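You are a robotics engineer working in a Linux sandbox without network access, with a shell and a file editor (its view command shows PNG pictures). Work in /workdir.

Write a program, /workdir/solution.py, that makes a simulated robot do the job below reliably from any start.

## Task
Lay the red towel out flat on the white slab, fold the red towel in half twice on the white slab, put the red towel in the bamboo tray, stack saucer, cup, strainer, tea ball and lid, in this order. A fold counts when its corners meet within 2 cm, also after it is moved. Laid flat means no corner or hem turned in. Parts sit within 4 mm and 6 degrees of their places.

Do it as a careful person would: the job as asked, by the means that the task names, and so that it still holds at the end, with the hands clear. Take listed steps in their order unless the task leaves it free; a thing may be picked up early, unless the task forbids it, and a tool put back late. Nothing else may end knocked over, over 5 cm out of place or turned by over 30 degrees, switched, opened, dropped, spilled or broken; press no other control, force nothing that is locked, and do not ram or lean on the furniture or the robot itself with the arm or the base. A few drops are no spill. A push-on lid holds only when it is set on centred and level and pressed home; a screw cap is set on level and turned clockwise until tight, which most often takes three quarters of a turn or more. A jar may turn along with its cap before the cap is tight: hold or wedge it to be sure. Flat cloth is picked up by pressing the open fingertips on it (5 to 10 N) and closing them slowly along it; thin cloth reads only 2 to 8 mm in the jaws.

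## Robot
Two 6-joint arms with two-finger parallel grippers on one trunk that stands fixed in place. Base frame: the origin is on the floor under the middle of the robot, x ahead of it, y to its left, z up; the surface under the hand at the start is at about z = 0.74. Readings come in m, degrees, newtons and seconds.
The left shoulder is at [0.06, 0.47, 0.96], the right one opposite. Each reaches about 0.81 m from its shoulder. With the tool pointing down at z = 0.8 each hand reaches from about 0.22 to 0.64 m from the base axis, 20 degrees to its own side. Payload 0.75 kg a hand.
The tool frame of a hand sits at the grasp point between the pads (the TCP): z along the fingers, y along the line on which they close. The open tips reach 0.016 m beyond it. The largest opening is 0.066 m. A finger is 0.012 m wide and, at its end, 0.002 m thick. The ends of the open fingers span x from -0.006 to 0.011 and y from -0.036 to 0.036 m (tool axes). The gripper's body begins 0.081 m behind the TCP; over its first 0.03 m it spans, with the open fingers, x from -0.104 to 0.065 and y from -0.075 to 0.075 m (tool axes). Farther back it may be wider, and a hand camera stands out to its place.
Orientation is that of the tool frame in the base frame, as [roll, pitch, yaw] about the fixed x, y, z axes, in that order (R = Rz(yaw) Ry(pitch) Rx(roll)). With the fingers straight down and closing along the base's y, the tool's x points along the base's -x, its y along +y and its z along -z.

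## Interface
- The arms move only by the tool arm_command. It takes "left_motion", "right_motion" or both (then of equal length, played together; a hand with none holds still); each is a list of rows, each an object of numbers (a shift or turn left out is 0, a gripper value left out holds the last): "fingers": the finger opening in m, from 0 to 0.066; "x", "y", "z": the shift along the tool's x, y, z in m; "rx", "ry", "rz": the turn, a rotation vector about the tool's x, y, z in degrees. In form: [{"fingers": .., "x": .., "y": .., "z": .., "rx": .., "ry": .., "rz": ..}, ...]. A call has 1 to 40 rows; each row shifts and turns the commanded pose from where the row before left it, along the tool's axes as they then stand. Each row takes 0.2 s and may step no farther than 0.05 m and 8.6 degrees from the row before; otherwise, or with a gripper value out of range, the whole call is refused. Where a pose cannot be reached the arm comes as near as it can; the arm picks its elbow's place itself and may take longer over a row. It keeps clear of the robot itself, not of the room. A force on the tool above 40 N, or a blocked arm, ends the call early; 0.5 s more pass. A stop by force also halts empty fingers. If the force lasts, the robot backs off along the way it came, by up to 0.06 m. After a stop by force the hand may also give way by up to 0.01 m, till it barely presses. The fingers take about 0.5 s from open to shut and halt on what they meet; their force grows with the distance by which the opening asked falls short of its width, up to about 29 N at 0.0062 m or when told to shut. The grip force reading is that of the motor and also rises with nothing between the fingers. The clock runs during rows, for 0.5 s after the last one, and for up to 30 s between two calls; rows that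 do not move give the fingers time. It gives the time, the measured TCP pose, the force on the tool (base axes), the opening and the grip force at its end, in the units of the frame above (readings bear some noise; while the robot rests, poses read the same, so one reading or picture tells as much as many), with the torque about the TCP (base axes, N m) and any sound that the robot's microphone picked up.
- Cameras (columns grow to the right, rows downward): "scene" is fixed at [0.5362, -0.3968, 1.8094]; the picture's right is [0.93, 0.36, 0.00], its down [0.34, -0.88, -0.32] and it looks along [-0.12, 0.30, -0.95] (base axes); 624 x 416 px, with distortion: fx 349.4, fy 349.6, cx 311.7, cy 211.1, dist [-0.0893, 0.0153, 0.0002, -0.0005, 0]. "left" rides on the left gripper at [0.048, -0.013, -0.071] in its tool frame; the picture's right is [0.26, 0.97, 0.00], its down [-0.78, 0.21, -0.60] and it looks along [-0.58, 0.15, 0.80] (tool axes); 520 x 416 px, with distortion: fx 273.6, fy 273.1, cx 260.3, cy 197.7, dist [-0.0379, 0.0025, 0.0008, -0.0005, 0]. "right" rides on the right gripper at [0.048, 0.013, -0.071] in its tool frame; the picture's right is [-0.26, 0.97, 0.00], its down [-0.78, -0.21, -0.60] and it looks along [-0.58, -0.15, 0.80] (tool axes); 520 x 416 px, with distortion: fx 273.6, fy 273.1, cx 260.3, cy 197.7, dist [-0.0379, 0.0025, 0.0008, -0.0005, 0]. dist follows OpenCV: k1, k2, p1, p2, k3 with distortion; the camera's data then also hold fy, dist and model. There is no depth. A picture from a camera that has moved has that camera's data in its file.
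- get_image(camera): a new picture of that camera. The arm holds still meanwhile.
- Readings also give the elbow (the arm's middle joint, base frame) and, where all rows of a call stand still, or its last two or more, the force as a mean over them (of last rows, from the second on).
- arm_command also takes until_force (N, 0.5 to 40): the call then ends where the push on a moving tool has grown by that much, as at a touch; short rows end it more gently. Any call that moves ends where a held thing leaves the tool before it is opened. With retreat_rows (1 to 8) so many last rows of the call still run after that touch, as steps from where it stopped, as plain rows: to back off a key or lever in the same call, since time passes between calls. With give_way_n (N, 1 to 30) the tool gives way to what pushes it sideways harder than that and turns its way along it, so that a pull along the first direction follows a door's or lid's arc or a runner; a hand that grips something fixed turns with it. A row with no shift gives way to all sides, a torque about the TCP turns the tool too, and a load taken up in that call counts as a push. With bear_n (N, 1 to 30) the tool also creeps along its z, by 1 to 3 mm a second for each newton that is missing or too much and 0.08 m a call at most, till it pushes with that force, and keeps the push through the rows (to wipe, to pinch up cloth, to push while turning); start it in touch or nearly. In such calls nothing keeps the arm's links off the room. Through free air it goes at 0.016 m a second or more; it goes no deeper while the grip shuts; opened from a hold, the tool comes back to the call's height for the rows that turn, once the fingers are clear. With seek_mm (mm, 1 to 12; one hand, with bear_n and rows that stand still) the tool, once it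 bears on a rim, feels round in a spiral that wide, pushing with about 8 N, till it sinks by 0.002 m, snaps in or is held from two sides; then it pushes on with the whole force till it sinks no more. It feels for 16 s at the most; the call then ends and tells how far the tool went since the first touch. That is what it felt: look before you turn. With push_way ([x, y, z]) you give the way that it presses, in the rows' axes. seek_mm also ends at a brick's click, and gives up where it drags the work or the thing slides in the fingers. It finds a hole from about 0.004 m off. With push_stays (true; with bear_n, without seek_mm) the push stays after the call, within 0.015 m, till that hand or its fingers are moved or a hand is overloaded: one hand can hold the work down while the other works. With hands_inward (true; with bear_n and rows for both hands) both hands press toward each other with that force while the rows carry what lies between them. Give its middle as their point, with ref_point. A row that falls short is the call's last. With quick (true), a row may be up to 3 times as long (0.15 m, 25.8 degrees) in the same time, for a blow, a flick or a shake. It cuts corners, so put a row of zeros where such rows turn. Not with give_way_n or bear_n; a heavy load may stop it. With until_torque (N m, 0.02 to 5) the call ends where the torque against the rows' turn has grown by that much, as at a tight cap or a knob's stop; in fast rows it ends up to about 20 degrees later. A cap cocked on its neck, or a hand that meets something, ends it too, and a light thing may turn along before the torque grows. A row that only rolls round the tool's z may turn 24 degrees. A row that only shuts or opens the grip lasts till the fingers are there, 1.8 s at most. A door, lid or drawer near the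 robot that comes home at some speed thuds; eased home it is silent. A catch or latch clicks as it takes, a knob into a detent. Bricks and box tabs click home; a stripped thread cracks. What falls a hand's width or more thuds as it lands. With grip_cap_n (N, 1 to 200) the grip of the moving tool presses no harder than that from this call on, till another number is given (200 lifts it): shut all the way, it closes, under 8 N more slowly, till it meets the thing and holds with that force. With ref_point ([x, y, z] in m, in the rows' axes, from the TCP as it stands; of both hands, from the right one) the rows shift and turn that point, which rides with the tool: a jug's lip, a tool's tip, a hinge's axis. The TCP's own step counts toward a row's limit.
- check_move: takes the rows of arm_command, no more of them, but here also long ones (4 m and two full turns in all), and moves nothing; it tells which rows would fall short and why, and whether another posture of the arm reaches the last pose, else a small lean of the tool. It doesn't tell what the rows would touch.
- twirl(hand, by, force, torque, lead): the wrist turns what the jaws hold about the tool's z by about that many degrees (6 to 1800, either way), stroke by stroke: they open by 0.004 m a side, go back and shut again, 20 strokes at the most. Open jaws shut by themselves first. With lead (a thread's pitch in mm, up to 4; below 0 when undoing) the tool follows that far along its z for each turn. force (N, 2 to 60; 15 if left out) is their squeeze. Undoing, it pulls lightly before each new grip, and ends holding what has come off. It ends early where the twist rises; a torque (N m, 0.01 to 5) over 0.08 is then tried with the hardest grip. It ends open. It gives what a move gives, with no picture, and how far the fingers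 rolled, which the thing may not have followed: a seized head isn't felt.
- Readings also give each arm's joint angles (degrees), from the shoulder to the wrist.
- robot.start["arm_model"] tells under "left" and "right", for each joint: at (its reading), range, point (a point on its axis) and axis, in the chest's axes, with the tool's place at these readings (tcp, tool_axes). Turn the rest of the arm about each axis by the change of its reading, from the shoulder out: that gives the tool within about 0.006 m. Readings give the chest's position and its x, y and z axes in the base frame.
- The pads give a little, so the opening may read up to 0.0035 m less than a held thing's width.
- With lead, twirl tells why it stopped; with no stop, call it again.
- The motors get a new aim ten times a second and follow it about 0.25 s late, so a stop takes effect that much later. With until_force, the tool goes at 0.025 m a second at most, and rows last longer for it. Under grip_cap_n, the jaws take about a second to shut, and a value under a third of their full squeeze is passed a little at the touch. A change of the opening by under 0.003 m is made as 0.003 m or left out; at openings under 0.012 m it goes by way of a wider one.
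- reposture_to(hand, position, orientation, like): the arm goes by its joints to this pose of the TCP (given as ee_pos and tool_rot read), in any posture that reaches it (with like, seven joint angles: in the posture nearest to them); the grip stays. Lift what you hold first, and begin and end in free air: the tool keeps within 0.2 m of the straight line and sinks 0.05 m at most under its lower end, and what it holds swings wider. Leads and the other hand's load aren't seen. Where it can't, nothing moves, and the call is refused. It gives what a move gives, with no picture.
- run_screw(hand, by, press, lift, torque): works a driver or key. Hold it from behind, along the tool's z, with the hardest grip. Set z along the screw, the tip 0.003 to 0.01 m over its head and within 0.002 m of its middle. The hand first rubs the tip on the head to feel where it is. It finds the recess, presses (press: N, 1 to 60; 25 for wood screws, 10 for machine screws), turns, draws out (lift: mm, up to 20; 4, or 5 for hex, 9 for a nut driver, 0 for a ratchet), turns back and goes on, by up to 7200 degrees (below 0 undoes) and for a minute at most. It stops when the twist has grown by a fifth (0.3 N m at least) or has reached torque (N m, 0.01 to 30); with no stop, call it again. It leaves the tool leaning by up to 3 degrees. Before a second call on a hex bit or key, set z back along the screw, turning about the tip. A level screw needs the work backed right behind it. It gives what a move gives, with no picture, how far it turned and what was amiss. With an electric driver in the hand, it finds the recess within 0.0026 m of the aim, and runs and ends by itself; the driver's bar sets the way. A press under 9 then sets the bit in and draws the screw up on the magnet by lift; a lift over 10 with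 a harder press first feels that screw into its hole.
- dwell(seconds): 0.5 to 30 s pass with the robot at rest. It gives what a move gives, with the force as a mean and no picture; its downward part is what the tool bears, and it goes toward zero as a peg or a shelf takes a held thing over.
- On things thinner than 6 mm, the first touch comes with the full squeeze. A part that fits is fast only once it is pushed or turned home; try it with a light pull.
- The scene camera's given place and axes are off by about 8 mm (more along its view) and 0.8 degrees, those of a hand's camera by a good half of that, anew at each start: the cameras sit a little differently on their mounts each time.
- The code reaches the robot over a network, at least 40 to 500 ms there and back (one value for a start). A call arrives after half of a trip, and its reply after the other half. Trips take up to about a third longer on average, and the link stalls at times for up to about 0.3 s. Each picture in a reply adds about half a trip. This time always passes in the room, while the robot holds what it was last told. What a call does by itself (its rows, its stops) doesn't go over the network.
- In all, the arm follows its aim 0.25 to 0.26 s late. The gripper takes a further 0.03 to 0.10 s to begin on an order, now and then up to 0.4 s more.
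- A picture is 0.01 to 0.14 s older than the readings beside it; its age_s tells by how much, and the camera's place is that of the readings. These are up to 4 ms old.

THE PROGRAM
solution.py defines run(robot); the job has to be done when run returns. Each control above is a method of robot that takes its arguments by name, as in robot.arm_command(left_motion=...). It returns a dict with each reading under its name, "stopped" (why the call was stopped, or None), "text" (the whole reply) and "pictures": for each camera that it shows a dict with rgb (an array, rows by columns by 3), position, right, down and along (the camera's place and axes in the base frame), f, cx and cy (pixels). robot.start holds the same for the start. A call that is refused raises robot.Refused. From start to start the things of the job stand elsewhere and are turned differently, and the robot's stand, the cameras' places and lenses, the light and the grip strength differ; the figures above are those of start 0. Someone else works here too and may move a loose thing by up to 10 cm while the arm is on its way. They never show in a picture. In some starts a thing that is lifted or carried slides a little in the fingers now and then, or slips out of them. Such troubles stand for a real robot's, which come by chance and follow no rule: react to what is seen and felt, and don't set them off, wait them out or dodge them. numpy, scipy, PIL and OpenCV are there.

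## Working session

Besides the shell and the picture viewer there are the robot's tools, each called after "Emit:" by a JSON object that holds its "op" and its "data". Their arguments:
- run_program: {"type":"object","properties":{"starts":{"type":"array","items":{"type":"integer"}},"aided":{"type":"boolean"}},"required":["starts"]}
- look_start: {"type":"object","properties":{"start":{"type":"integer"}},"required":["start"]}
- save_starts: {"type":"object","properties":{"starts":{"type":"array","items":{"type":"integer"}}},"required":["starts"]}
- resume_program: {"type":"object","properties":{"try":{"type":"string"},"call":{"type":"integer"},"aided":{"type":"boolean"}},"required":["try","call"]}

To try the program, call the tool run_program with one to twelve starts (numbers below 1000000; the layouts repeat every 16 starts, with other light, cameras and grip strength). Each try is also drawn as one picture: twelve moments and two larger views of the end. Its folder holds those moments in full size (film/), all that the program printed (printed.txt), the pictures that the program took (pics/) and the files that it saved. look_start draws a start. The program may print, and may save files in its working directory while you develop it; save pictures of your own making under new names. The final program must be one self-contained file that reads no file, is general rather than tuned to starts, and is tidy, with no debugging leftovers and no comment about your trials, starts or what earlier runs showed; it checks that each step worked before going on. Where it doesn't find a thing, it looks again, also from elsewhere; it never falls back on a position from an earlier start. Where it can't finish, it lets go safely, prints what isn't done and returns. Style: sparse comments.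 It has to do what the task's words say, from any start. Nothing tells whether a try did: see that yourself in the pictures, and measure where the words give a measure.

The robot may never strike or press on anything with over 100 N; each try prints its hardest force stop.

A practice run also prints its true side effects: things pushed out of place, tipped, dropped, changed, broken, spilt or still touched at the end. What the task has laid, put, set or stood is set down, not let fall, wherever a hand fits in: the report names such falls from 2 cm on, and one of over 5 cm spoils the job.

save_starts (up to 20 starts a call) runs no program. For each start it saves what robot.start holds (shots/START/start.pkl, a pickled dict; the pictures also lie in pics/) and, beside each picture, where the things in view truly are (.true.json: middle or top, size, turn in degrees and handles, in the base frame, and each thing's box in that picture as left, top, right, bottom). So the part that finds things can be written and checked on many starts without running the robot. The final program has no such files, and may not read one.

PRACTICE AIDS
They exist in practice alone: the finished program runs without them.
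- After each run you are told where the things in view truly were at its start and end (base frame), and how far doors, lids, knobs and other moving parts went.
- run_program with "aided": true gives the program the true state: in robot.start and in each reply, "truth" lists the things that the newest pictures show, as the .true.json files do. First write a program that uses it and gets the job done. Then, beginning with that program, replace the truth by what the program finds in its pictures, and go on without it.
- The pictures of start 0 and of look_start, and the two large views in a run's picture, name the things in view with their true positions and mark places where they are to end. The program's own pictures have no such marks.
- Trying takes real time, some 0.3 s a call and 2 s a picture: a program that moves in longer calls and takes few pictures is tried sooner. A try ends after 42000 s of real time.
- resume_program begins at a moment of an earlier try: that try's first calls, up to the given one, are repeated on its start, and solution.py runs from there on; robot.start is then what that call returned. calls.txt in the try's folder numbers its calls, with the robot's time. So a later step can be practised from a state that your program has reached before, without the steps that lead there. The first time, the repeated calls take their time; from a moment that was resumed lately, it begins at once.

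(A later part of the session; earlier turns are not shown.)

```bash
cd /workdir && cat src/base.py src/cam.py src/calib.py
```

```text
from functools import cached_property

import numpy as np
import cv2
from scipy import ndimage, optimize
from scipy.spatial.transform import Rotation as Rot

TIP = np.array([0.003, 0.0, 0.016])     # middle of the fingertips, tool axes
UPPER, FORE, WRIST = np.array([0.0595, 0.0, 0.3]), 0.3, 0.2
LOW = np.radians([-170, -100, 24, -170, 16, -172])
HIGH = np.radians([170, 68, 174, 170, 123, 172])
BAND = np.radians([0.12, 0.7, 0.4, 0.25, 0.22, 0.15])      # how far friction holds a joint behind its order
STIFF = np.array([45.0, 160, 140, 12, 35, 12])              # N m a radian
BODY_BALLS = [(x, y, -0.089, 0.017) for x in (-0.014, 0.014) for y in (-0.06, -0.03, 0, 0.03, 0.06)] + \
             [(-0.085, 0, -0.115, 0.031), (-0.045, 0, -0.125, 0.02), (0, 0, -0.125, 0.032), (0, 0, -0.16, 0.032)]
FINGER_BALLS = [(0.003, 0.001, 0.011, 0.006), (0.002, 0.005, -0.004, 0.011), (0.001, 0.008, -0.027, 0.018), (0, 0.008, -0.055, 0.027)]
SHUT_FINGERS = np.array([(x, s * y, z) for s in (-1, 1) for xs, y, z in (((-2, 9), 4, 16), ((-12, 14), 17, -14), ((-28, 26), 42, -45)) for x in xs]) / 1000
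OPEN = 0.066
SLAB = (0.4, 0.5)
UP = np.array([0.0, 0.0, 1.0])


class Trouble(Exception):
    pass


class Slip(Exception):
    pass


# ---------------------------------------------------------------- geometry

def unit(v):
    v = np.asarray(v, float)
    return v / max(np.linalg.norm(v), 1e-9)


def dist(a, b):
    return float(np.linalg.norm(np.asarray(a)[:2] - np.asarray(b)[:2]))


def heading(v):
    return np.degrees(np.arctan2(v[1], v[0]))


def direction(deg):
    return np.array([np.cos(np.radians(deg)), np.sin(np.radians(deg)), 0.0])


def wrap(angle, period=360.0):
    return (angle + period / 2) % period - period / 2


def at(p, z):
    return np.array([p[0], p[1], z], float)


def about_y(a):
    c, s = np.cos(a), np.sin(a)
    return np.array([[c, 0, s], [0, 1, 0], [-s, 0, c]])


def about_z(a):
    c, s = np.cos(a), np.sin(a)
    return np.array([[c, -s, 0], [s, c, 0], [0, 0, 1]])


def turned(vector):
    return cv2.Rodrigues(np.array(vector, float))[0]


def turn_between(Ra, Rb):
    return Rot.from_matrix(Ra.T @ Rb).as_rotvec()


def tool(yaw, tilt=0.0, spin=0.0):
    """Fingers down, leaning by tilt toward the heading yaw and closing across it, then spun about their own axis."""
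    return about_z(np.radians(yaw)) @ about_y(np.radians(180 - tilt)) @ about_z(np.radians(spin))


# ---------------------------------------------------------------- arms

class Hand:
    """Poses are those of the fingertips' middle; joint vectors are in radians, without the offsets the motors don't see."""

    def __init__(self, name, start):
        self.name, self.side = name, 1.0 if name == 'left' else -1.0
        self.shoulder = np.array(start['chest position'], float) + start['arm_model'][name]['point'][1]
        self.offset, self.shift = np.zeros(6), np.zeros(3)
        self.mount = self.load = None
        self.read(start)
        self.order = self.aim = self.slack = self.q

    def links(self, q):
        upper = about_z(q[0]) @ about_y(q[1])
        fore = upper @ about_y(q[2])
        R = fore @ about_z(q[3]) @ about_y(q[4]) @ about_z(q[5])
        elbow = self.shoulder + self.shift + upper @ UPPER
        wrist = elbow + FORE * fore[:, 2]
        return elbow, wrist, wrist + WRIST * R[:, 2], R

    def forward(self, q):
        _, _, tcp, R = self.links(q)
        return tcp + R @ TIP, R

    def inverse(self, tip, R, near):
        w = tip - R @ TIP - WRIST * R[:, 2] - self.shoulder - self.shift
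        upper, crook = np.linalg.norm(UPPER), np.arctan2(UPPER[0], UPPER[2])
        bend = np.arccos(np.clip((w @ w - upper ** 2 - FORE ** 2) / (2 * upper * FORE), -1, 1))
        rise = np.arctan2(np.hypot(w[0], w[1]), w[2]) - np.arctan2(FORE * np.sin(bend), upper + FORE * np.cos(bend))
        arm = [np.arctan2(w[1], w[0]), rise - crook, bend + crook]
        M = (about_z(arm[0]) @ about_y(arm[1] + arm[2])).T @ R
        a, b, c = np.arctan2(M[1, 2], M[0, 2]), np.arccos(np.clip(M[2, 2], -1, 1)), np.arctan2(M[2, 1], -M[2, 0])
        return near + wrap(np.array(arm + [a, b, c]) - near, 2 * np.pi)

    def read(self, reply):
        n, s = self.name, -self.side
        j = reply[n + '_joint angles']
        R = Rot.from_euler('xyz', reply[n + '_tool_rot'], degrees=True).as_matrix()
        rough = np.radians([s * j[0], j[1], j[3], s * j[4], j[5], s * j[6]])
        fine = self.inverse(reply[n + '_ee_pos'] + self.shift + R @ TIP, R, rough)
        self.q = fine if np.abs(fine - rough).max() < 0.01 else rough
        self.gap, self.grip, self.force = reply[n + '_finger_gap'], reply[n + '_grip_force'], np.array(reply[n + '_ft_force'], float)

    def order_for(self, aim, gain=1.0):
        """The order that brings the joints to aim: friction holds each a dead band behind its order, at slack."""
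        change = aim - self.slack
        moves = np.abs(change) > 0.15 * BAND
        self.slack = np.where(moves, self.slack + change, self.slack)
        self.order = np.where(moves, self.slack + np.sign(change) * BAND - (1 - gain) * change, self.order)
        self.aim = aim
        return self.order

    def row(self, a, b):
        (_, _, p, R), (_, _, p2, R2) = self.links(a), self.links(b)
        return [*map(float, R.T @ (p2 - p)), *map(float, np.degrees(turn_between(R, R2)))]

    def pushing(self, q, force):
        """The aim at which the soft joints push with this force where the fingertips are held up at q."""
        tip = self.forward(q)[0]
        return q + np.array([(self.forward(q + 1e-4 * e)[0] - tip) @ force for e in np.eye(6)]) / 1e-4 / STIFF

    @property
    def pose(self):
        return self.forward(self.q + self.offset)

    @property
    def tip(self):
        return self.pose[0]

    @property
    def goal(self):
        return self.forward(self.aim + self.offset)

    def bearing(self, p):
        return heading(np.asarray(p)[:2] - self.shoulder[:2])

    def reaches(self, tip, R, spare=0.0):
        q = self.inverse(np.asarray(tip, float), R, np.array([0, 0, 1, 0, 1.0, 0]))
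        return bool(np.all(q > LOW + np.radians(spare)) and np.all(q < HIGH - np.radians(spare)))

    def tilt_for(self, tip, yaw, wish=0.0):
        """The tilt nearest to wish with which tip is reached with ease, or None."""
        tilts = sorted(np.arange(-45.0, 80.0), key=lambda t: abs(t - wish))
        return next((t for t in tilts if self.reaches(tip, tool(yaw, t), 4)), None)

    def lean(self, tip, yaw=None, wish=0.0):
        yaw = self.bearing(tip) if yaw is None else yaw
        tilt = self.tilt_for(tip, yaw, wish)
        if tilt is None:
            raise Trouble(f'the {self.name} hand does not reach {np.round(tip, 2)}')
        return tool(yaw, tilt)

    def ease(self, tip, R, spare=4.0):
        """R, leant toward or away from the shoulder by as little as the reach needs."""
        axis = np.cross(direction(self.bearing(tip)), UP)
        for tilt in sorted(np.radians(np.arange(-60.0, 80.0, 2)), key=abs):
            if self.reaches(tip, turned(tilt * axis) @ R, spare):
                return turned(tilt * axis) @ R
        raise Trouble(f'the {self.name} hand does not reach {np.round(tip, 2)}')

    def balls(self, tip, R, gap=OPEN):
        """Centres and radii of balls that fill the hand and the forearm."""
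        fingers = [(x, s * (gap / 2 + y), z, r) for s in (-1, 1) for x, y, z, r in FINGER_BALLS]
        own = np.array(BODY_BALLS + fingers + [(0.05, -0.013 * self.side, -0.073, 0.017)])
        elbow, wrist, tcp, _ = self.links(self.inverse(np.asarray(tip, float), R, np.array([0, 0, 1, 0, 1.0, 0])))
        return np.r_[tcp + own[:, :3] @ R.T, np.linspace(wrist, elbow, 7)], np.r_[own[:, 3], [0.035] * 7]


def space(a, b):
    """Least distance between two sets of balls."""
    return float((np.linalg.norm(a[0][:, None] - b[0], axis=2) - a[1][:, None] - b[1]).min())


class Rig:
    def __init__(self, robot):
        self.robot = robot
        self.left, self.right = Hand('left', robot.start), Hand('right', robot.start)
        self.hands = (self.left, self.right)
        self.last = robot.start
        self.table = 0.74
        self.scene = self.slab = self.slab_yaw = self.border = self.tray_home = None
        self.white, self.leeway = {}, 0.0

    def command(self, **arguments):
        """True if all rows were played."""
        try:
            self.last = self.robot.arm_command(**arguments)
        except self.robot.Refused:
            print('!! refused', sys.exc_info()[1]) #D
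            return False
        for h in self.hands:
            h.read(self.last)
        return not (self.last['stopped'] or 'short by' in self.last['text'])

    def spacing(self, steps):
        states = {h: steps.get(h, (h.q, None)) for h in self.hands}
        return space(*(h.balls(*h.forward(q + h.offset), opening or h.gap) for h, (q, opening) in states.items()))

    def send(self, tracks, free=True, gain=1.0, **options):
        """tracks: hand -> [(joints, opening)], one a row. True if all rows were played."""
        rows, longest = {h: [] for h in tracks}, np.array([0.045, 7.8]) * (3.28 if options.get('quick') else 1)
        if min(self.spacing(dict(zip(tracks, steps))) for steps in zip(*tracks.values())) < min(self.spacing({}) - 0.004, 0):
            raise Trouble('the hands would meet')
        for steps in zip(*tracks.values()):
            before = {h: h.order for h in tracks}
            moves = {h: h.order_for(aim, gain) - before[h] for h, (aim, _) in zip(tracks, steps)}
            for n in range(1, 200):
                parts = [[h.row(before[h] + moves[h] * k / n, before[h] + moves[h] * (k + 1) / n) for k in range(n)] for h in tracks]
                if np.all(np.linalg.norm(np.reshape(parts, (-1, 2, 3)), axis=2) < longest):
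                    break
            for h, own, (_, opening) in zip(tracks, parts, steps):
                grip = {} if opening is None else {'fingers': float(np.clip(opening, 0, OPEN))}
                rows[h] += [dict(zip(('x', 'y', 'z', 'rx', 'ry', 'rz'), row), **grip) for row in own]
        played = all(self.command(**{h.name + '_motion': r[k:k + 40] for h, r in rows.items()}, **options) for k in range(0, len(rows[h]), 40))
        for h in tracks:
            if not played:
                h.order = h.aim = h.slack = h.q
            elif free:
                h.order, h.slack = h.order + h.q - h.slack, h.q
        return played

    def go(self, goals, step=0.03, turn=6.0, rest=0, press=0.0, slant=0.0, **options):
        """goals: hand -> (tip, rotation, opening) or a list of such; None keeps a value. The hands move together."""
        goals = {h: g if isinstance(g, list) else [g] for h, g in goals.items()}
        tracks = {h: [] for h in goals}
        now = {h: h.goal for h in goals}
        for k in range(len(next(iter(goals.values())))):
            legs, n = {}, 1
            for h, g in goals.items():
                tip, R, opening = (tuple(g[k]) + (None, None))[:3]
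                tip, R = now[h][0] if tip is None else np.asarray(tip, float), now[h][1] if R is None else R
                legs[h] = (*now[h], tip, turn_between(now[h][1], R), opening)
                n = max(n, np.linalg.norm(tip - now[h][0]) / step, np.degrees(np.linalg.norm(legs[h][3])) / turn)
                now[h] = (tip, R)
            n = int(np.ceil(n - 1e-6))
            for h, (a, Ra, b, w, opening) in legs.items():
                for i in range(1, n + 1):
                    near, tip = (tracks[h][-1][0] if tracks[h] else h.aim) + h.offset, a + (b - a) * i / n
                    q = h.inverse(tip, h.ease(tip, Ra @ turned(w * i / n), 0), near)
                    tracks[h].append((q - h.offset, opening))
        if press:
            tracks, options['free'] = {h: [(h.pushing(q, press * (slant - UP)), opening) for q, opening in t] for h, t in tracks.items()}, False
        return self.send({h: t + [t[-1]] * rest for h, t in tracks.items()}, **options)

    def settle(self, hands, within=0.0015, tries=3, height=None):
        """Repeats the last aim till the fingertips are there, within that much aside and that height."""
        for _ in range(tries):
            off = [h for h in hands if dist(h.tip, h.goal[0]) > within or abs(h.tip[2] - h.goal[0][2]) > (height or within)]
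            if off:
                self.send({h: [(h.aim, None)] * 2 for h in off}, gain=0.5)

    def fingers(self, hands, opening, **options):
        """Moves only the fingers, and waits till they stand."""
        for _ in range(6):
            before = [h.gap for h in hands]
            self.command(**{h.name + '_motion': [{'fingers': float(opening)}] for h in hands}, **options)
            if all(abs(h.gap - gap) < 0.0004 or abs(h.gap - opening) < 0.001 for h, gap in zip(hands, before)):
                break

    def picture(self, camera):
        return self.robot.get_image(camera=camera)['pictures'][camera]

    def look(self, hand=None):
        return self.place(View(self.picture(hand.name if hand else 'scene'), hand))

    def place(self, view):
        hand = view.hand
        if self.scene is None:
            return view
        view.white = self.white[hand]
        view.clear = np.ones(view.rgb.shape[:2], np.uint8)
        if hand:
            _, _, tcp, R = hand.links(hand.q + hand.offset)
            view.p, view.R = tcp + R @ hand.mount[0], R @ hand.mount[1]
            if hand.gap > 0.02:
                view.clear[hand.fingers] = 0
            else:
                cv2.fillConvexPoly(view.clear, cv2.convexHull(view.pixels(tcp + SHUT_FINGERS @ R.T).astype(np.int32)), 0)
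        else:
            view.p, view.R = self.scene
        return view


# ---------------------------------------------------------------- cameras

class View:
    """A picture with the place and axes that its camera really had."""

    def __init__(self, picture, hand=None):
        self.rgb, self.hand = picture['rgb'], hand
        self.K = np.array([[picture['f'], 0, picture['cx']], [0, picture.get('fy', picture['f']), picture['cy']], [0, 0, 1.0]])
        self.lens = np.array(picture.get('dist', np.zeros(5)), float)
        u, _, v = np.linalg.svd(np.array([picture['right'], picture['down'], picture['along']], float).T)
        self.p, self.R = np.array(picture['position'], float), u @ v
        self.f = self.K[0, 0]

    def pixels(self, points):
        c = (np.asarray(points, float) - self.p) @ self.R
        depth = np.where(c[..., 2] > 1e-3, c[..., 2], np.nan)
        x, y = c[..., 0] / depth, c[..., 1] / depth
        k1, k2, p1, p2, k3 = self.lens
        r = x * x + y * y
        r = np.where(r < 2.5, r, np.nan)
        s = 1 + r * (k1 + r * (k2 + r * k3))
        u, v = x * s + 2 * p1 * x * y + p2 * (r + 2 * x * x), y * s + p1 * (r + 2 * y * y) + 2 * p2 * x * y
        return np.nan_to_num(np.stack([u * self.K[0, 0] + self.K[0, 2], v * self.K[1, 1] + self.K[1, 2]], -1), nan=-1e4)

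    def sights(self, pixels):
        """Lines of sight in the camera's own axes."""
        pixels = np.asarray(pixels, float).reshape(-1, 1, 2)
        if not len(pixels):
            return np.zeros((0, 3))
        stop = (cv2.TERM_CRITERIA_COUNT, 20, 0)
        flat = cv2.undistortPointsIter(pixels, self.K, self.lens, None, None, stop).reshape(-1, 2)
        return np.c_[flat, np.ones(len(flat))]

    def on_plane(self, pixels, z):
        rays = self.sights(pixels) @ self.R.T
        return self.p + rays * ((z - self.p[2]) / np.minimum(rays[:, 2], -1e-3))[:, None]

    def within(self, pixels, margin=2):
        h, w = self.rgb.shape[:2]
        return np.all((pixels >= margin) & (pixels <= np.array([w, h]) - 1 - margin), -1)


def sample(image, pixels):
    pixels = np.asarray(pixels, float)
    if image.ndim == 3:
        return np.stack([sample(image[..., k], pixels) for k in range(image.shape[2])], -1)
    return ndimage.map_coordinates(image, [pixels[..., 1], pixels[..., 0]], order=1, mode='nearest')


def edge_points(image, least):
    """Sub-pixel edge points of a smooth one-channel image, with normals toward the brighter side."""
    gx, gy = cv2.Sobel(image, cv2.CV_32F, 1, 0) / 8, cv2.Sobel(image, cv2.CV_32F, 0, 1) / 8
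    size = np.hypot(gx, gy)
    ys, xs = np.nonzero(size[4:-4, 4:-4] > least)
    ys, xs = ys + 4, xs + 4
    points, mid = np.c_[xs, ys].astype(float), size[ys, xs]
    normals = np.c_[gx[ys, xs], gy[ys, xs]] / mid[:, None]
    back, front = sample(size, points - normals), sample(size, points + normals)
    crest = (mid >= back) & (mid > front)
    shift = 0.5 * (back - front) / np.minimum(back - 2 * mid + front, -1e-6)
    return (points + shift[:, None] * normals)[crest], normals[crest]


def bamboo(rgb):
    r, g, b = np.moveaxis(rgb, -1, 0)
    return (g - b > 1.02 * (r - g)) & (g - b > 0.15 * g) & (r > 0.98 * g) & (r > 0.3)


def slab_edges(view):
    """Points where white borders on wood, and the normals toward the white."""
    rgb = cv2.GaussianBlur(view.rgb.astype(np.float32), (0, 0), 1.0) + 1
    points, normals = edge_points(np.ascontiguousarray(rgb[..., 2]), 7)
    white, wood = sample(rgb, points + 3.5 * normals), sample(rgb, points - 3.5 * normals)
    r, g, b = (wood / white).T
    keep = (white[:, 2] > 100) & (white[:, 0] < 1.3 * white[:, 2]) & (wood[:, 0] > 55)
    keep &= (r > 1.3 * b) & (r < 2.6 * b) & (r > 1.15 * g) & (r < 1.7 * g) & (g > 1.1 * b)
    for way in (3.5, 6, 9, 13, 18):
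        keep &= ~bamboo(sample(rgb, points - way * normals) / white)
    return points[keep], normals[keep]


def rectangle(centre, yaw, size, z):
    """Corners, counter-clockwise from the near right one."""
    signs = np.array([[-1, -1], [1, -1], [1, 1], [-1, 1]]) * np.asarray(size) / 2
    return at(centre, z) + np.c_[signs, np.zeros(4)] @ about_z(yaw).T


def find_slab(view, z):
    """Rough centre and yaw of the slab: its edge points vote for them."""
    points, normals = slab_edges(view)
    spots = view.on_plane(points, z)[:, :2]
    along = view.on_plane(points + normals[:, ::-1] * [1, -1], z)[:, :2] - spots
    inward = view.on_plane(points + normals, z)[:, :2] - spots
    across = along[:, ::-1] * [1, -1] / np.linalg.norm(along, axis=1)[:, None]
    across *= np.sign(np.sum(across * inward, 1))[:, None]
    grid = np.stack(np.meshgrid(np.arange(0.2, 0.8, 0.008), np.arange(-0.4, 0.4, 0.008)), -1).reshape(-1, 2)
    best = (0, None, 0)
    for yaw in np.radians(np.arange(-20, 21, 2)):
        axes, votes = about_z(yaw)[:2, :2], np.zeros(len(grid))
        local, facing, centres = spots @ axes, across @ axes, grid @ axes
        for k in (0, 1):
            for sign in (-1, 1):
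                own = local[facing[:, k] * -sign > 0.95][::2]
                near = np.abs(own[:, k] - centres[:, k, None] - sign * SLAB[k] / 2) < 0.008
                near &= np.abs(own[:, 1 - k] - centres[:, 1 - k, None]) < SLAB[1 - k] / 2
                votes += np.sqrt(near.sum(1))
        if votes.max() > best[0]:
            best = (votes.max(), grid[votes.argmax()], yaw)
    return best[1:] if best[0] > 10 else None


def off_line(p, R, sights, a, b):
    """Angle by which each sight misses the line from a to b, and the line's normal in the picture."""
    normal = R.T @ np.cross(b - p, a - p)
    normal /= np.hypot(normal[0], normal[1])
    return sights @ normal, normal[:2]


def robust_fit(misses, z, scale, rounds=2):
    """Gauss-Newton on misses(z) with outliers played down; z is in units of its prior spread."""
    for _ in range(rounds):
        r = misses(z)
        J = np.array([(misses(z + 1e-3 * e) - r) / 1e-3 for e in np.eye(len(z))]).T
        w = 1 / (scale ** 2 + r ** 2)
        z = z - np.linalg.solve(J.T @ (J * w[:, None]) + np.eye(len(z)), J.T @ (w * r) + z)
    return z


def some(indices, most):
    return indices[np.linspace(0, len(indices) - 1, min(len(indices), most)).astype(int)]


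def finger_lines():
    """Outline of the open fingers' ends in tool axes, as the hand camera sees it."""
    lines = [((14.0, 14.7, -14.0), (7.9, 1.9, 16.0)), ((8.35, 0, 15.8), (-2.2, 0, 15.9)), ((-2.2, 0, 15.9), (-11.9, 2.7, -14.0))]
    return [[(np.array(p) / 1000 + [0, OPEN / 2, 0]) * [1, side, 1] for p in line[::side]] for side in (-1, 1) for line in lines]


def calibrate(rig, scene, shots):
    """Fits joint offsets, camera mounts and the slab's place to the slab's edges and the fingers' outline."""
    found = find_slab(scene, rig.table)
    if found is None:
        raise Trouble('the white slab was not found')
    arm = np.r_[0.015, 0.008, 0.008, 0.035, 0.02, 0.05, [0.007] * 3, [0.006] * 3, 0.3, [0.003] * 3]
    prior = np.r_[0.03, 0.03, 0.03, 0.01, 0.0005, 0.0005, [0.01] * 3, [0.015] * 3, 0.3, arm, arm]
    own = {rig.left: slice(13, 29), rig.right: slice(29, 45)}
    mounts, outlines = {}, {}
    for h in rig.hands:
        view, q = next((v, q) for v, q in shots if v.hand is h)
        _, _, tcp, R = h.links(q)
        mounts[h] = (R.T @ (view.p - tcp), R.T @ view.R)
        backdrop = np.max([v.rgb.max(2) for v, _ in shots if v.hand is h], 0).astype(np.float32)
        points, normals = edge_points(cv2.GaussianBlur(backdrop, (0, 0), 1.0), 15)
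        outlines[h] = (view, view.sights(points), -normals)
    sources = [(v, q, (v, v.sights(e[0]), e[1])) for v, q in [(scene, None)] + shots for e in [slab_edges(v)]]

    def mount(x, h):
        return mounts[h][0] + x[own[h]][6:9], turned(x[own[h]][9:12]) @ mounts[h][1]

    def corners(x):
        return rectangle(found[0] + x[:2], found[1] + x[2], SLAB + x[4:6], rig.table + x[3])

    def cases(x):
        """Camera place and axes, the edge shift of its optics, the lines it sees and its edge points."""
        c = corners(x)
        sides = list(zip(c, np.roll(c, -1, 0)))
        for view, q, edges in sources:
            if q is None:
                yield view.p + x[6:9], turned(x[9:12]) @ view.R, x[12], sides, edges
            else:
                y, (p, R) = x[own[view.hand]], mount(x, view.hand)
                _, _, tcp, Rt = view.hand.links(q + y[:6])
                yield tcp + y[13:] + Rt @ p, Rt @ R, y[12], sides, edges
        for h in rig.hands:
            yield *mount(x, h), 0.0, FINGER, outlines[h]

    z = np.zeros(len(prior))
    for gate, scale in ((45, 10), (25, 5), (12, 2), (5, 1), (2.5, 0.6), (1.5, 0.5)):
        picks = []
        for k, (p, R, _, lines, (view, sights, normals)) in enumerate(cases(z * prior)):
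            picks.append([])
            for j, (a, b) in enumerate(lines):
                miss, normal = off_line(p, R, sights, a, b)
                rays = sights @ R.T
                across = np.cross(rays, np.cross(b - a, a - p))
                along = (across @ (p - a)) / (across @ (b - a) + 1e-12)
                fits = np.nonzero((np.abs(miss) * view.f < gate) & (normals @ normal > 0.95) & (along > 0.04) & (along < 0.96))[0]
                if len(fits) >= 8 and (k < len(sources) or gate < 20):
                    picks[-1].append((j, sights[some(fits, 20 if k < len(sources) else 8)]))

        def misses(z):
            return np.concatenate([off_line(p, R, sights, *lines[j])[0] * edges[0].f - shift
                                   for (p, R, shift, lines, edges), pick in zip(cases(z * prior), picks) for j, sights in pick])

        z = robust_fit(misses, z, scale)
    x, left = z * prior, misses(z)
    for h in rig.hands:
        seen = sum(len(pick) for (v, _, _), pick in zip(sources, picks) if v.hand is h)
        if seen < 10 or np.median(np.abs(left)) > 0.5:
            raise Trouble('the cameras could not be matched to the slab')
    for h in rig.hands:
        h.offset, h.shift, h.mount = x[own[h]][:6], x[own[h]][13:], mount(x, h)
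    for h in (None, *rig.hands):
        views = [v for v, _, _ in sources if v.hand is h]
        whites = [sample(v.rgb.astype(np.float32), points + 5 * normals) for v in views for points, normals in [slab_edges(v)]]
        rig.white[h] = np.median(np.concatenate(whites), 0)
    for h in rig.hands:
        dark = np.max([v.rgb.max(2) for v, _ in shots if v.hand is h], 0) < 0.5 * rig.white[h].max()
        parts = ndimage.label(dark)[0]
        h.fingers = ndimage.binary_dilation(ndimage.binary_fill_holes(np.isin(parts, parts[-1]) & dark), iterations=4)
    rig.scene = (scene.p + x[6:9], turned(x[9:12]) @ scene.R)
    scene.p, scene.R = rig.scene
    rig.slab, rig.slab_yaw = corners(x).mean(0), found[1] + x[2]
    rig.table = rig.slab[2]
    rig.report = (x, left, [len(p) for p in picks]) #D


FINGER = finger_lines()
SURVEY = [(0.26, 0.22, 1.08, -20, 0), (0.52, 0.24, 1.02, -125, 0), (0.33, 0.17, 0.93, -45, 0),
          (0.36, 0.30, 1.03, -50, -18), (0.42, 0.15, 1.0, -80, 25), (0.27, 0.20, 1.0, 15, 0)]


def park(rig, hands=None):
    goals = {h: ([0.27, 0.5 * h.side, 1.03], tool(0), OPEN) for h in hands or rig.hands}
    if any(np.linalg.norm(h.tip - goal[0]) > 0.03 for h, goal in goals.items()):
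        rig.go(goals)


def survey(rig):
    park(rig)
    scene, shots = rig.look(), []
    for x, y, z, yaw, tilt in SURVEY:
        rig.go({h: ([x, y * h.side, z], tool(yaw * h.side, tilt)) for h in rig.hands}, rest=1)
        shots += [(rig.look(h), h.q) for h in rig.hands]
    calibrate(rig, scene, shots)
```

```bash
cd /workdir && cat src/cloth.py src/towel.py src/ridge.py src/fold.py src/main.py
```

```text
# ---------------------------------------------------------------- seeing the towel

LONG, SHORT = 0.39, 0.27
STRIP, PACKET = (LONG, SHORT / 2), (SHORT / 2, LONG / 2)


def redness(rgb):
    r, g, b = np.moveaxis(rgb, -1, 0)
    return (r - g - 1.35 * np.maximum(g - b, 0)) / (r + 0.08)


class Top:
    """What a view shows of a level square, as seen from above: rows run along x, columns along y."""

    def __init__(self, view, centre, half, step):
        self.view, self.step, self.origin = view, step, np.asarray(centre, float) - [half, half, 0]
        n = int(2 * half / step)
        pixels = view.pixels(self.places(np.stack(np.meshgrid(np.arange(n), np.arange(n)), -1))).astype(np.float32)
        self.rgb = cv2.remap(view.rgb, pixels, None, cv2.INTER_LINEAR).astype(np.float32) / view.white
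        self.seen = cv2.remap(view.clear, pixels, None, cv2.INTER_NEAREST) > 0

    @cached_property
    def open(self):
        return self.shaped(self.seen, cv2.MORPH_ERODE, 0.008)

    @cached_property
    def red(self):
        return redness(self.rgb)

    @cached_property
    def cloth(self):
        pink = self.shaped((self.red > 0.075) & (self.rgb[..., 0] - self.rgb[..., 1] > 0.03) & self.seen, cv2.MORPH_OPEN, 0.002)
        red = self.shaped(pink & (self.red > 0.3), cv2.MORPH_OPEN, 0.004)
        return ndimage.binary_fill_holes(ndimage.binary_propagation(red, mask=self.shaped(pink, cv2.MORPH_CLOSE, 0.012)))

    @cached_property
    def points(self):
        return self.places(np.argwhere(self.cloth)[:, ::-1])

    @cached_property
    def rim(self):
        """Points of the cloth's outline where it is in plain view, and the ways into the cloth from them."""
        pieces = [np.zeros((2, 0, 3))]
        for line in self.outlines():
            inward = np.cross(UP, np.roll(line, -5, 0) - np.roll(line, 5, 0)) / 0.01
            pieces.append(np.array([line, inward])[:, self.value(self.open, line) > 0.99])
        return np.concatenate(pieces, 1)

    def shaped(self, mask, how, width):
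        n = int(width / self.step) | 1
        disc = cv2.getStructuringElement(cv2.MORPH_ELLIPSE, (n, n))
        return cv2.morphologyEx(mask.astype(np.uint8), how, disc, borderType=cv2.BORDER_CONSTANT, borderValue=0) > 0

    def places(self, pixels):
        pixels = np.asarray(pixels, float)
        return self.origin + self.step * np.stack([pixels[..., 1], pixels[..., 0], 0 * pixels[..., 0]], -1)

    def pixels(self, places):
        return (np.asarray(places, float) - self.origin)[..., 1::-1] / self.step

    def value(self, image, places):
        return sample(image.astype(np.float32), self.pixels(places))

    def outlines(self):
        """Of each piece of cloth, counter-clockwise, a point a millimetre."""
        for line in cv2.findContours(self.cloth.astype(np.uint8), cv2.RETR_EXTERNAL, cv2.CHAIN_APPROX_NONE)[0]:
            if cv2.contourArea(line) * self.step ** 2 > 5e-4:
                line = self.places(ndimage.gaussian_filter1d(line[:, 0].astype(float), 0.8, axis=0, mode='wrap'))
                line = np.r_[line, line[:1]]
                way = np.r_[0, np.cumsum(np.linalg.norm(np.diff(line, axis=0), axis=1))]
                yield np.array([np.interp(np.arange(0, way[-1], 0.001), way, k) for k in line.T]).T

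    def grain(self, places):
        """Heading of the stripes there, up to a quarter turn, and how clear it is."""
        smooth = cv2.GaussianBlur(self.red, (0, 0), 0.0008 / self.step)
        slope = self.value(cv2.Sobel(smooth, -1, 0, 1), places) + 1j * self.value(cv2.Sobel(smooth, -1, 1, 0), places)
        total = np.sum(slope ** 4 / (np.abs(slope) ** 2 + 1e-9))
        return np.degrees(np.angle(total)) / 4, abs(total) / (np.sum(np.abs(slope) ** 2) + 1e-9)


def angles_of(line, span):
    """The inner angle at each point of an outline, between the points that many before and after it."""
    ahead, behind = np.roll(line, -span, 0) - line, np.roll(line, span, 0) - line
    return np.degrees(np.arctan2(np.cross(ahead, behind)[:, 2], np.sum(ahead * behind, 1))) % 360


def straight(points):
    """Middle and direction of the line through the points, and how far they stray from it."""
    middle = points.mean(0)
    way = np.linalg.svd(points - middle)[2][0]
    way *= np.sign(way @ (points[-1] - points[0]))
    return middle, way, float(np.sqrt(np.mean(np.cross(points - middle, way)[:, 2] ** 2)))


class Corner:
    """Where two straight edges of the outline meet. flaw is under 1 for a corner of the towel; ear is how much of its tip is missing."""

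    def __init__(self, top, line, k):
        legs = [line[(k + s * np.arange(16, 46)) % len(line)] for s in (1, -1)]
        legs = [leg[top.value(top.open, leg) > 0.99] for leg in legs]
        self.flaw, self.point = np.inf, line[k]
        if min(map(len, legs)) < 12:
            return
        (p, a, bent_a), (q, b, bent_b) = map(straight, legs)
        self.point = p + a * np.cross(q - p, b)[2] / (np.cross(a, b)[2] + 1e-9)
        self.edges, self.inward = (a, b), unit(a + b)
        self.ear = float(np.linalg.norm(line - self.point, axis=1).min())
        steps = np.arange(0.008, 0.05, 0.001)
        inside = self.point + steps[:, None, None] * a + steps[:, None] * b
        grain, clear = top.grain(inside[top.value(top.cloth & top.open, inside) > 0.99])
        self.flaws = np.array([abs(np.degrees(np.arccos(np.clip(a @ b, -1, 1))) - 90) / 20, max(bent_a, bent_b) / 0.002, self.ear / 0.022,
                               abs(wrap(grain - heading(self.inward) - 45, 90)) / 14, (1 - clear) / 0.7])
        self.flaw = float(self.flaws.max() + 0.1 * self.flaws.sum()) / 1.3


def find_corners(top):
    found = []
    for line in top.outlines():
        angle = angles_of(line, 28)
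        peaks = (angle < 135) & (angle == ndimage.minimum_filter1d(angle, 35, mode='wrap')) & (top.value(top.open, line) > 0.99)
        found += [Corner(top, line, k) for k in np.nonzero(peaks)[0]]
    return sorted((c for c in found if c.flaw < 3), key=lambda c: c.flaw)


def box_of(top):
    """Corners of the least rectangle round the cloth, counter-clockwise."""
    box = np.array([at(p, top.origin[2]) for p in cv2.boxPoints(cv2.minAreaRect(top.points[:, :2].astype(np.float32)))])
    return box if np.cross(box[1] - box[0], box[2] - box[1])[2] > 0 else box[::-1]


class Sheet:
    """The cloth as a four-cornered shape of this size (across, along the heading about yaw).

    Corners run counter-clockwise from the far left one, and each side follows its corner.
    lack is what each side falls short of its length, waist the same between the sides (along, across); depth runs through the middle."""

    def __init__(self, top, size=(LONG, SHORT), yaw=0.0):
        line, box = max(top.outlines(), key=len), box_of(top)
        self.share = len(top.points) * top.step ** 2 / np.prod(size)
        self.yaw = yaw + wrap(heading(box[1] - box[0]) - yaw, 90)
        ends = [int(np.argmax(line @ direction(self.yaw + turn))) for turn in (45, 135, 225, 315)]
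        sides = [np.roll(line, -a, 0)[:(b - a) % len(line) + 1] - line[a] for a, b in zip(ends, np.roll(ends, -1))]
        self.corners, self.angles = line[ends], ndimage.minimum_filter1d(angles_of(line, 20), 9, mode='wrap')[ends]
        self.lack = np.tile(size[::-1], 2) - [np.linalg.norm(side[-1]) for side in sides]
        self.dents = np.array([np.abs(np.cross(side, unit(side[-1]))[:, 2]).max() for side in sides])
        self.lines = [straight(start + side[len(side) // 6:len(side) - len(side) // 6])[:2] for start, side in zip(self.corners, sides)]
        self.waist = [size[1 - k] - abs((self.lines[1 - k][0] - self.lines[3 - k][0]) @ direction(self.yaw + 90 * k)) for k in (0, 1)]
        far = line - self.lines[3][0]
        self.depth = np.cross(self.lines[3][1], far)[np.abs(far @ self.lines[3][1]) < 0.03, 2].max(initial=0)
        k = int(size[0] > size[1])
        self.yaw = yaw + wrap(heading(self.lines[k][1] - self.lines[k + 2][1]) - yaw, 90)
        self.middle = at(sum((self.lines[1 - k][0] + self.lines[3 - k][0]) @ way / 2 * way for k in (0, 1) for way in [direction(self.yaw + 90 * k)]), line[0, 2])
        along, across = (line @ about_z(np.radians(self.yaw))).T[:2]
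        self.excess = np.array([[np.ptp(a[np.abs(b - spot) < 0.008]) - length for spot in np.linspace(b.max() - 0.022, b.min() + 0.022, 4)]
                                for a, b, length in ((along, across, size[1]), (across, along, size[0]))])
        print('   sheet %.3f yaw %.0f' % (self.share, self.yaw), self.angles.round(), (self.lack * 1000).round(), (self.dents * 1000).round(), (np.array(self.waist) * 1000).round(), round(self.depth * 1000)) #D


def edge_between(left, right):
    """Middle, heading into the cloth and width."""
    return (left + right) / 2, heading(left - right) - 90, dist(left, right)


# ---------------------------------------------------------------- handling the towel

BITE = 0.022        # how far inside a corner the fingers close


def holds(h):
    return 0.0007 < h.gap < 0.016


def other(rig, h):
    return rig.right if h is rig.left else rig.left


def nearer_hand(rig, p):
    return min(rig.hands, key=lambda h: dist(h.shoulder, p))


def nearest_x(rig):
    return max(rig.slab[0] - 0.2, 0.245)


def has_room(rig, points):
    """Whether a hand there keeps clear of the robot's stand and the tea things."""
    return (points[..., 0] > nearest_x(rig) - 0.015) & (points[..., 1] < rig.border - 0.03)


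def carry(h, p, tilt=0.0, yaw=None):
    p = np.array(p, float)
    return p, h.lean(p, yaw, tilt)


def draw(rig, path, **options):
    """Moves hands that hold the towel through these poses. Raises Slip if one loses it."""
    for _ in range(3):
        played = rig.go({h: [poses[h] for poses in path] for h in path[0]}, **options)
        if not all(holds(h) for h in path[0]):
            print('   SLIP', [(h.gap, h.tip) for h in path[0]]) #D
            raise Slip
        if played:
            break
        path = path[int(np.argmin([sum(np.linalg.norm(h.tip - poses[h][0]) for h in poses) for poses in path])):]


def with_towel(top):
    if not list(top.outlines()):
        raise Trouble('the towel was not found')
    return top


def overview(rig, height=0.001):
    return with_towel(Top(rig.look(), rig.slab + [0, -0.1, height], 0.56, 0.002))


def stand_back(rig, height=0.001):
    """An overview with the hands out of the way. Notes how far the tea things reach onto the slab."""
    park(rig)
    top = overview(rig, height)
    dark = (top.rgb[..., 0] < 0.6) & top.seen & ~top.shaped(top.cloth, cv2.MORPH_DILATE, 0.012)
    slab = cv2.fillConvexPoly(np.zeros(dark.shape, np.uint8), top.pixels(rectangle(rig.slab, rig.slab_yaw, SLAB, 0)).astype(np.int32), 1)
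    patches, count = ndimage.label(top.shaped(dark & (slab > 0), cv2.MORPH_OPEN, 0.014))
    spans = [top.places(np.argwhere(patches == k + 1)[:, ::-1])[:, 1] - rig.slab[1] for k in range(count)]
    rig.border = rig.slab[1] + max(min([0.24] + [y.min() for y in spans if y.max() > 0.235]), 0.12)
    return top


def facing(h, p, distance=0.12):
    """A pose from which the open fingers point at p."""
    tools = [tool(h.bearing(p), tilt) for tilt in sorted(range(-40, 60, 2), key=abs)]
    R = next((R for R in tools if h.reaches(p - distance * R[:, 2], R, 4)), None)
    if R is None:
        raise Slip
    return p - distance * R[:, 2], R, OPEN


def hover(rig, spots):
    """A close view of each hand's spot."""
    rig.go({h: facing(h, at(p, rig.table)) for h, p in spots.items()})
    return {h: Top(rig.look(h), at(p, rig.table + 0.001), 0.15, 0.001) for h, p in spots.items()}


def squeeze(rig, hands):
    """Jaws that meet soft cloth early stop with little force; shut anew, they press it flat."""
    for _ in range(2):
        weak = [h for h in hands if holds(h) and h.grip < 12]
        if weak:
            rig.go({h: (None, None, h.gap + 0.003) for h in weak}, free=False)
            rig.go({h: (None, None, 0) for h in weak}, rest=1, free=False)


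def pinch(rig, poses, force=1.0):
    """Gathers the cloth with the fingertips on the table, and eases off to shut them."""
    rig.go({h: [(p + 0.05 * UP, R, OPEN), (p + 0.012 * UP, R)] for h, (p, R) in poses.items()})
    rig.settle(poses, 0.002)
    rig.go({h: (p - 0.002 * UP, R) for h, (p, R) in poses.items()}, step=0.005, free=False)
    down = {h: h.aim for h in poses}
    e1 = {h: h.tip - poses[h][0] for h in poses} #D
    for _ in range(3):
        rows = int(max(h.gap for h in poses) / 0.009) + 1
        if rig.send({h: [(h.pushing(down[h], -force * UP), w) for w in [None, *np.linspace(h.gap, 0.014, rows + 1)[1:]]] for h in poses}, free=False):
            break
    for _ in range(3):
        if rig.send({h: [(down[h], 0)] * 2 for h in poses}, free=False):
            break
    g0 = {h: (h.gap, h.grip) for h in poses} #D
    squeeze(rig, poses)
    for h in poses: print('  pinch', h.name, poses[h][0][:2], 'tilt %.0f' % np.degrees(np.arccos(-poses[h][1][2, 2])), 'down', (e1[h] * 1000).round(1), 'shut', ((h.tip - poses[h][0]) * 1000).round(1), 'gap', h.gap, h.grip, g0[h], 't', rig.last['clock']) #D
    return all(holds(h) for h in poses)


def let_go(rig, hands):
    rig.go({h: [(None, None, max(h.gap, 0.012)), (None, None, max(h.gap, 0.024)), (h.tip + 0.05 * UP,),
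                (*carry(h, at(h.tip, max(h.tip[2] + 0.05, rig.table + 0.12))), OPEN)] for h in hands}, step=0.02)


def put_down(rig):
    """Draws what the hands hold down onto the table and lets go."""
    holding = [h for h in rig.hands if holds(h)]
    for hands in [h for h in rig.hands if h not in holding], holding:
        if hands and hands is holding and hands[0].tip[2] > rig.table + 0.04:
            middle = np.mean([h.tip for h in hands], 0)
            end = at([0.3 if middle[0] > 0.42 else 0.5, 0.06 * sum(h.side for h in hands) - 0.02], rig.table + 0.03)
            rig.go({h: (h.tip + end - middle,) for h in hands}, step=0.02, free=False)
        if hands:
            rig.fingers(hands, 0.03)
            rig.go({h: (at(h.tip, max(h.tip[2], rig.table + 0.14)),) for h in hands})
            park(rig, hands)


def slide(rig, start, goal, spots):
    """Moves the towel from start to goal (centre, heading) under fingertips pressed on each hand's spot (ahead, left)."""
    def poses(share, height):
        centre, yaw = (a + share * (b - a) for a, b in zip(start, goal))
        taut = 1 + 0.04 * share * (len(spots) - 1)
        places = {h: at(centre + ahead * direction(yaw) + taut * left * direction(yaw + 90), rig.table + height) for h, (ahead, left) in spots.items()}
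        return {h: (p, h.ease(p, tool(yaw - (start[1] + goal[1]) / 2 - 45 * h.side), 1), 0.03) for h, p in places.items()}

    for height in (0.08, 0.015):
        rig.go(poses(0, height))
    rig.go(poses(0, -0.004), step=0.006, free=False)
    rig.go({h: [poses(share, -0.004)[h] for share in (0.33, 0.67, 1)] for h in spots}, step=0.01, free=False)
    rig.go(poses(1, 0.06), step=0.015)


def pull(rig, sheet, shift):
    """Draws the spread towel along the table by its leading side. Gives it as it lies then."""
    centre, spot = sheet.corners.mean(0), unit(at(shift, 0)) * [0.07, 0.15, 0]
    slide(rig, (centre, 0.0), (centre + shift + 0.008 * unit(shift), 0.0), {nearer_hand(rig, centre + spot + shift): spot[:2]})
    return Sheet(stand_back(rig))


def turn_strip(rig, strip, centre, yaw):
    slide(rig, (strip.middle, strip.yaw), (centre, yaw), {h: (0, 0.13 * h.side) for h in rig.hands})
    return Sheet(stand_back(rig, 0.004), STRIP, yaw)


# ---------------------------------------------------------------- lifting the towel by a line

ROLL = 36.0
PRESS = 4.5
V = dict(way=0.052, rows=13, N=8, cap=7) #D


class Ridge:
    """A line of the towel across the heading yaw, which each hand pinches up at its place to the left of the middle."""

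    def __init__(self, rig, middle, yaw, places, lean=0.0):
        self.rig, self.middle, self.yaw, self.places = rig, at(middle, rig.table), yaw, places
        self.tools = {}
        for h, left in places.items():
            inward = -np.copysign(90, left - 0.001)
            tilt = h.tilt_for(self.middle + left * direction(yaw + 90), yaw + inward, lean)
            self.tools[h] = tool(inward, 20 if tilt is None else tilt)

    def poses(self, ahead, height, roll=0.0):
        """The jaws stand across the line, and the fingers point back by roll."""
        poses = {}
        for h, left in self.places.items():
            p = self.middle + ahead * direction(self.yaw) + left * direction(self.yaw + 90) + height * UP
            poses[h] = p, h.ease(p, about_z(np.radians(self.yaw)) @ about_y(np.radians(roll)) @ self.tools[h], 2)
        return poses

    def move(self, path, **options):
        """Along a path of (way ahead, height, roll, gap). Cloth that shifts in the jaws may stop a call."""
        for _ in range(4):
            if self.rig.go({h: [(*self.poses(*point[:3])[h], point[3]) for point in path] for h in self.places}, **options):
                break
            path = path[min(np.argmin([abs(point[3] - h.gap) for point in path]) for h in self.places):]

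    def lead(self, path, step=0.014, **options):
        draw(self.rig, [self.poses(*point) for point in path], step=step, **options)

    def pinch(self, gap, floor, drift=False):
        """Gathers the cloth that lies in this gap."""
        hands = list(self.places)
        self.move([(0, height, 0, gap) for height in (0.07, 0.025)])
        self.move([(0, floor + 0.01, 0, gap)], step=0.006)
        self.rig.settle(hands, 0.0015, height=0.005)
        self.move([(0, floor, 0, gap)], step=0.005, free=False)
        for h in hands: print('   down', h.name, ((h.tip - h.goal[0]) @ about_z(np.radians(self.yaw)) * 1000).round(1), 'tilt %.0f' % np.degrees(np.arccos(-h.pose[1][2, 2]))) #D
        if drift:
            gap = self.drift(gap, floor)
        self.move([(0, floor, 0, w) for w in (gap, *np.arange(gap, 0.016, -0.0053), 0.014)], press=PRESS)
        for h in hands * drift: self.rig.look(h, 'half shut') #D
        self.move([(0, floor, 0, 0)] * 2, press=2, grip_cap_n=200)
        print('   shut', [(h.gap, h.grip) for h in hands]) #D
        squeeze(self.rig, hands)
        self.show('pinched', []); print('   grip', [h.grip for h in hands]) #D

    def drift(self, gap, floor):
        """Closes the jaws slowly while the cloth slides sideways: the table then can't hold a lower layer back. Gives the gap left."""
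        goals, start, aside = {h: [] for h in self.places}, self.middle, direction(self.yaw - 90)
        for row, way in enumerate(np.r_[0, np.linspace(0, V['way'], V['rows'])]):
            self.middle = start + way * aside
            for h, pose in self.poses(0, floor).items():
                goals[h].append((*pose, gap if row < 3 else 0.014))
        self.rig.go(goals, press=V['N'], slant=0.2 * aside, grip_cap_n=V['cap'])
        print('   drifted', [(h.gap, h.force[2], ((h.tip - self.poses(0, floor)[h][0]) @ about_z(np.radians(self.yaw)) * 1000).round(1)) for h in self.places]) #D
        return max(h.gap for h in self.places)

    def spread(self, gap, floor):
        """Undoes a pinch."""
        self.move([(0, floor, 0, w) for w in np.linspace(0.014, gap, 7)], press=PRESS)
        self.move([(0, height, 0, gap) for height in (0.025, 0.07)], step=0.012)

    def take(self, floor=0.001):
        """Pinches up a single layer and draws it taut."""
        for _ in range(3):
            self.pinch(0.047, floor)
            if all(0.0007 < h.gap < 0.0052 for h in self.places):
                return self.tighten(0.006)
            self.spread(0.047, floor)
        raise Slip

    def tighten(self, by):
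        self.places = {h: left - by * h.side for h, left in self.places.items()}

    def hang(self, length, roll=0.0):
        """Lifts the ridge backward, which drags the front half clear of the table without curling it."""
        self.lead([(-back * length, up * length, back * roll) for back, up in ((0.06, 0.2), (0.27, 0.5), (0.54, 0.75), (0.77, 0.9), (0.85, 1.15))])

    def lay(self, end, yaw, length, rolls):
        """Lays the hanging cloth down, so fast at first that it streams behind and lands with its hems trailing."""
        self.middle, self.yaw = at(end, self.rig.table), yaw
        back, height = -0.125 - 0.9 * length, 0.012 + 1.12 * length
        swing = [(back + 0.12, height - 0.058, rolls[1]), (back + 0.215, 0.84 * length - 0.063, rolls[2])]
        self.lead([(back, height + rise, rolls[0]) for rise in (0.01, 0)], 0.02, rest=3)
        self.show('hang', []); t = self.rig.last['clock'] #D
        self.lead(swing, 0.15, turn=25, quick=True)
        print('   flung %.1f' % (self.rig.last['clock'] - t)); self.show('touch', []) #D
        self.lead(np.linspace(swing[1], [0, 0.006, rolls[3]], 4)[1:], 0.016)

    def steer(self, end, yaw, heights, roll):
        """Draws the ridge along the table to end, turning it to this heading on the way."""
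        path = []
        for self.middle, self.yaw, height in zip(*(np.linspace(a, b, len(heights) + 1)[1:] for a, b in ((self.middle, end), (self.yaw, yaw))), heights):
            path.append(self.poses(0, height, roll))
        draw(self.rig, path, step=0.012, turn=4, free=False)

    def release(self):
        self.move([astride(out, 0.006 + rise, gap) for gap, out, rise in
                   ((0.012, 0, 0), (0.03, 0, 0), (0.03, 0.018, 0.002), (0.03, 0.036, 0.01), (0.03, 0.042, 0.06))], step=0.01, free=False)

    def show(self, tag, hands=True): #D
        layers(self.rig, tag, self.middle, self.yaw) #D
        for h in (self.places if hands is True else hands): self.rig.look(h, tag) #D


def across(rig, left, right):
    """The ridge between these points of the short edges."""
    middle, yaw, width = edge_between(left, right)
    return Ridge(rig, middle, yaw + 180, {h: (0.027 - width / 2) * h.side for h in rig.hands})


def astride(ahead, height, gap):
    """The rolled jaws with their lower fingertip there."""
    return ahead - np.cos(np.radians(ROLL)) * gap / 2, height + np.sin(np.radians(ROLL)) * gap / 2, ROLL, gap


# ---------------------------------------------------------------- folding

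ASLANT = -50.0      # heading of the strip for the second fold
TOWARD = -95.0      # heading in which the packet is drawn into the tray


def folded(rig, top, size, yaw, spare=0.0):
    """The towel as it lies, if it has this size all along its sides."""
    sheet = Sheet(top, size, yaw)
    good = np.abs(sheet.excess - 0.005).max() < 0.0075 + spare + rig.leeway
    print('CHECK', good, (sheet.excess * 1000).round().astype(int).tolist()); t = layers(rig, 'FOLD', sheet.middle, sheet.yaw, False) #D
    if not good:
        raise Slip
    return sheet


def first_fold(rig, corners):
    """Pinches the towel up at the middles of its short edges and lays it down toward the robot. Gives the strip and the pleat's thickness."""
    ridge = across(rig, corners[:2].mean(0), corners[2:].mean(0))
    layers(rig, 'flat', ridge.middle, ridge.yaw) #D
    ridge.take()
    pleat = min(rig.left.gap, rig.right.gap, 0.0024)
    ridge.hang(0.125, 30)
    ridge.lay([0.355, ridge.middle[1]], 180.0, 0.12, (45, 30, 25, ROLL))
    ridge.release()
    return folded(rig, stand_back(rig, 0.005), STRIP, 0.0), pleat


def second_fold(rig, strip, pleat):
    """Turns the strip till both hands can pinch it up across its middle, and lays it down with the fold left standing."""
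    centre = at([near_hem(rig) + 0.165, -0.097], rig.table)
    for _ in range(3):
        if abs(strip.yaw - ASLANT) > 4 or dist(strip.middle, centre) > 0.02:
            strip = turn_strip(rig, strip, centre, ASLANT)
    layers(rig, 'spun', strip.middle, strip.yaw - 90, False) #D
    ridge = Ridge(rig, strip.middle, strip.yaw - 90, {h: (0.024 - SHORT / 4) * h.side for h in rig.hands}, 34)
    ridge.pinch(0.045, 0.005, drift=True)
    if not all(1.3 * pleat < h.gap < 0.0061 for h in rig.hands):
        ridge.spread(0.045, 0.005)
        raise Slip
    ridge.tighten(0.003)
    ridge.tools = {h: tool(90 * h.side, 36) for h in rig.hands}
    ridge.lead([(0, 0.035, 0)])
    ridge.show('raised', [rig.right]) #D
    ridge.hang(0.178, 28)
    ridge.lay([0.33, min(-0.01, rig.border - 0.19)], -175.0, 0.188, (50, 31, 18, 0))
    ridge.show('laid', []) #D
    ridge.steer(at([0.405, -0.125], rig.table), -114.0, [0.007] * 4, 0)
    ridge.show('steered', []) #D
    ridge.move([(gap / 2, 0.007, 0, gap) for gap in (0.012, 0.03, 0.05)] + [(0.025, 0.08, 0, 0.05)], step=0.012, free=False)
    ridge.show('freed', [rig.right]) #D
    folded(rig, stand_back(rig, 0.005), PACKET, ridge.yaw, 0.008)
    return ridge


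def stow(rig, ridge):
    """Takes the packet by its raised fold and draws it into the tray over the near rim."""
    centre, yaw = find_tray(rig)
    ridge = Ridge(rig, ridge.middle - 0.006 * direction(ridge.yaw), ridge.yaw, {rig.right: 0.0})
    path = [astride(0.8 * gap, 0.004, gap) for gap in np.linspace(0.04, 0.012, 5)]
    for _ in range(3):
        ridge.move([astride(0.04, height, 0.04) for height in (0.07, 0.015)])
        rig.settle([rig.right], 0.002)
        ridge.move([astride(0.04, 0.004, 0.04)], step=0.005, free=False)
        ridge.show('before') #D
        ridge.move(path, step=0.006, free=False)
        ridge.move([astride(0.002, 0.006, 0)] * 2, free=False)
        ridge.show('shut'); print('   grip', rig.right.grip) #D
        if holds(rig.right):
            break
        ridge.middle = ridge.middle - 0.006 * direction(ridge.yaw)
    squeeze(rig, [rig.right])
    ridge.steer(centre - 0.2 * direction(yaw), yaw, (0.02, 0.035, 0.05, 0.05), ROLL)
    ridge.show('entry') #D
    ridge.middle = centre
    ridge.lead([(-0.04, 0.05, ROLL), (0.02, 0.04, ROLL), (0.08, 0.014, ROLL)])
    ridge.show('down') #D
    ridge.middle = centre + 0.08 * direction(yaw) + 0.008 * UP
    ridge.release()
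    rig.go({rig.right: (*carry(rig.right, centre + [-0.1, 0, 0.2], -30), OPEN)}, rest=1)
    folded(rig, with_towel(Top(rig.look(rig.right), centre + 0.012 * UP, 0.2, 0.001)), PACKET, yaw, 0.008)
    if rig.last['clock'] < 430: raise Slip #D


# ---------------------------------------------------------------- the job

def put_towel_away(rig):
    """Lays the towel flat, folds and stows it, and starts over whenever a step has not come out well."""
    was_flat = False
    for attempt in range(16):
        if rig.last['clock'] > LIMIT: break #D
        folded_before, was_flat, rig.leeway = was_flat, False, 0.0003 * attempt
        try:
            slide_tray(rig, aside(rig), 0.025)
            corners = flatten(rig, folded_before or attempt % 3 == 2)
            t = truth(rig, reply=rig.seen); print('FLAT', t and t['lies_open'], t and t['top_z'], rig.last['clock']) #D
            was_flat = True
            return stow(rig, second_fold(rig, *first_fold(rig, corners)))
        except (Slip, Trouble):
            failed(rig) #D
            put_down(rig)
    raise Trouble('it did not come out neatly folded')


def return_tray(rig):
    if rig.tray_home:
        slide_tray(rig, rig.tray_home, 0.012)
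        layers(rig, 'RESULT', *rig.tray_home, False) #D
    park(rig, [rig.right])


def let_go_safely(rig):
    try:
        if rig.left.load:
            set_down(rig, rig.left, rig.left.load[0].home)
        put_down(rig)
    except (Slip, Trouble):
        rig.left.load = None
        rig.fingers(rig.hands, OPEN)


def run(robot):
    rig = Rig(robot)
    rig = RIG #D
    steps = [(survey, 4, 'finding the slab, and with it the whole job'), (put_towel_away, 1, 'folding the towel into the tray'),
             (return_tray, 3, 'putting the tray back'), (stack, 3, 'stacking the tea things'), (park, 1, 'clearing the hands')]
    for step, tries, what in steps:
        for _ in range(tries):
            try:
                step(rig)
                break
            except (Slip, Trouble) as trouble:
                failed(rig) #D
                reason = str(trouble) or 'something slipped'
                let_go_safely(rig)
        else:
            print(f'Not done: {what} ({reason}).')
            if step is survey:
                return
```

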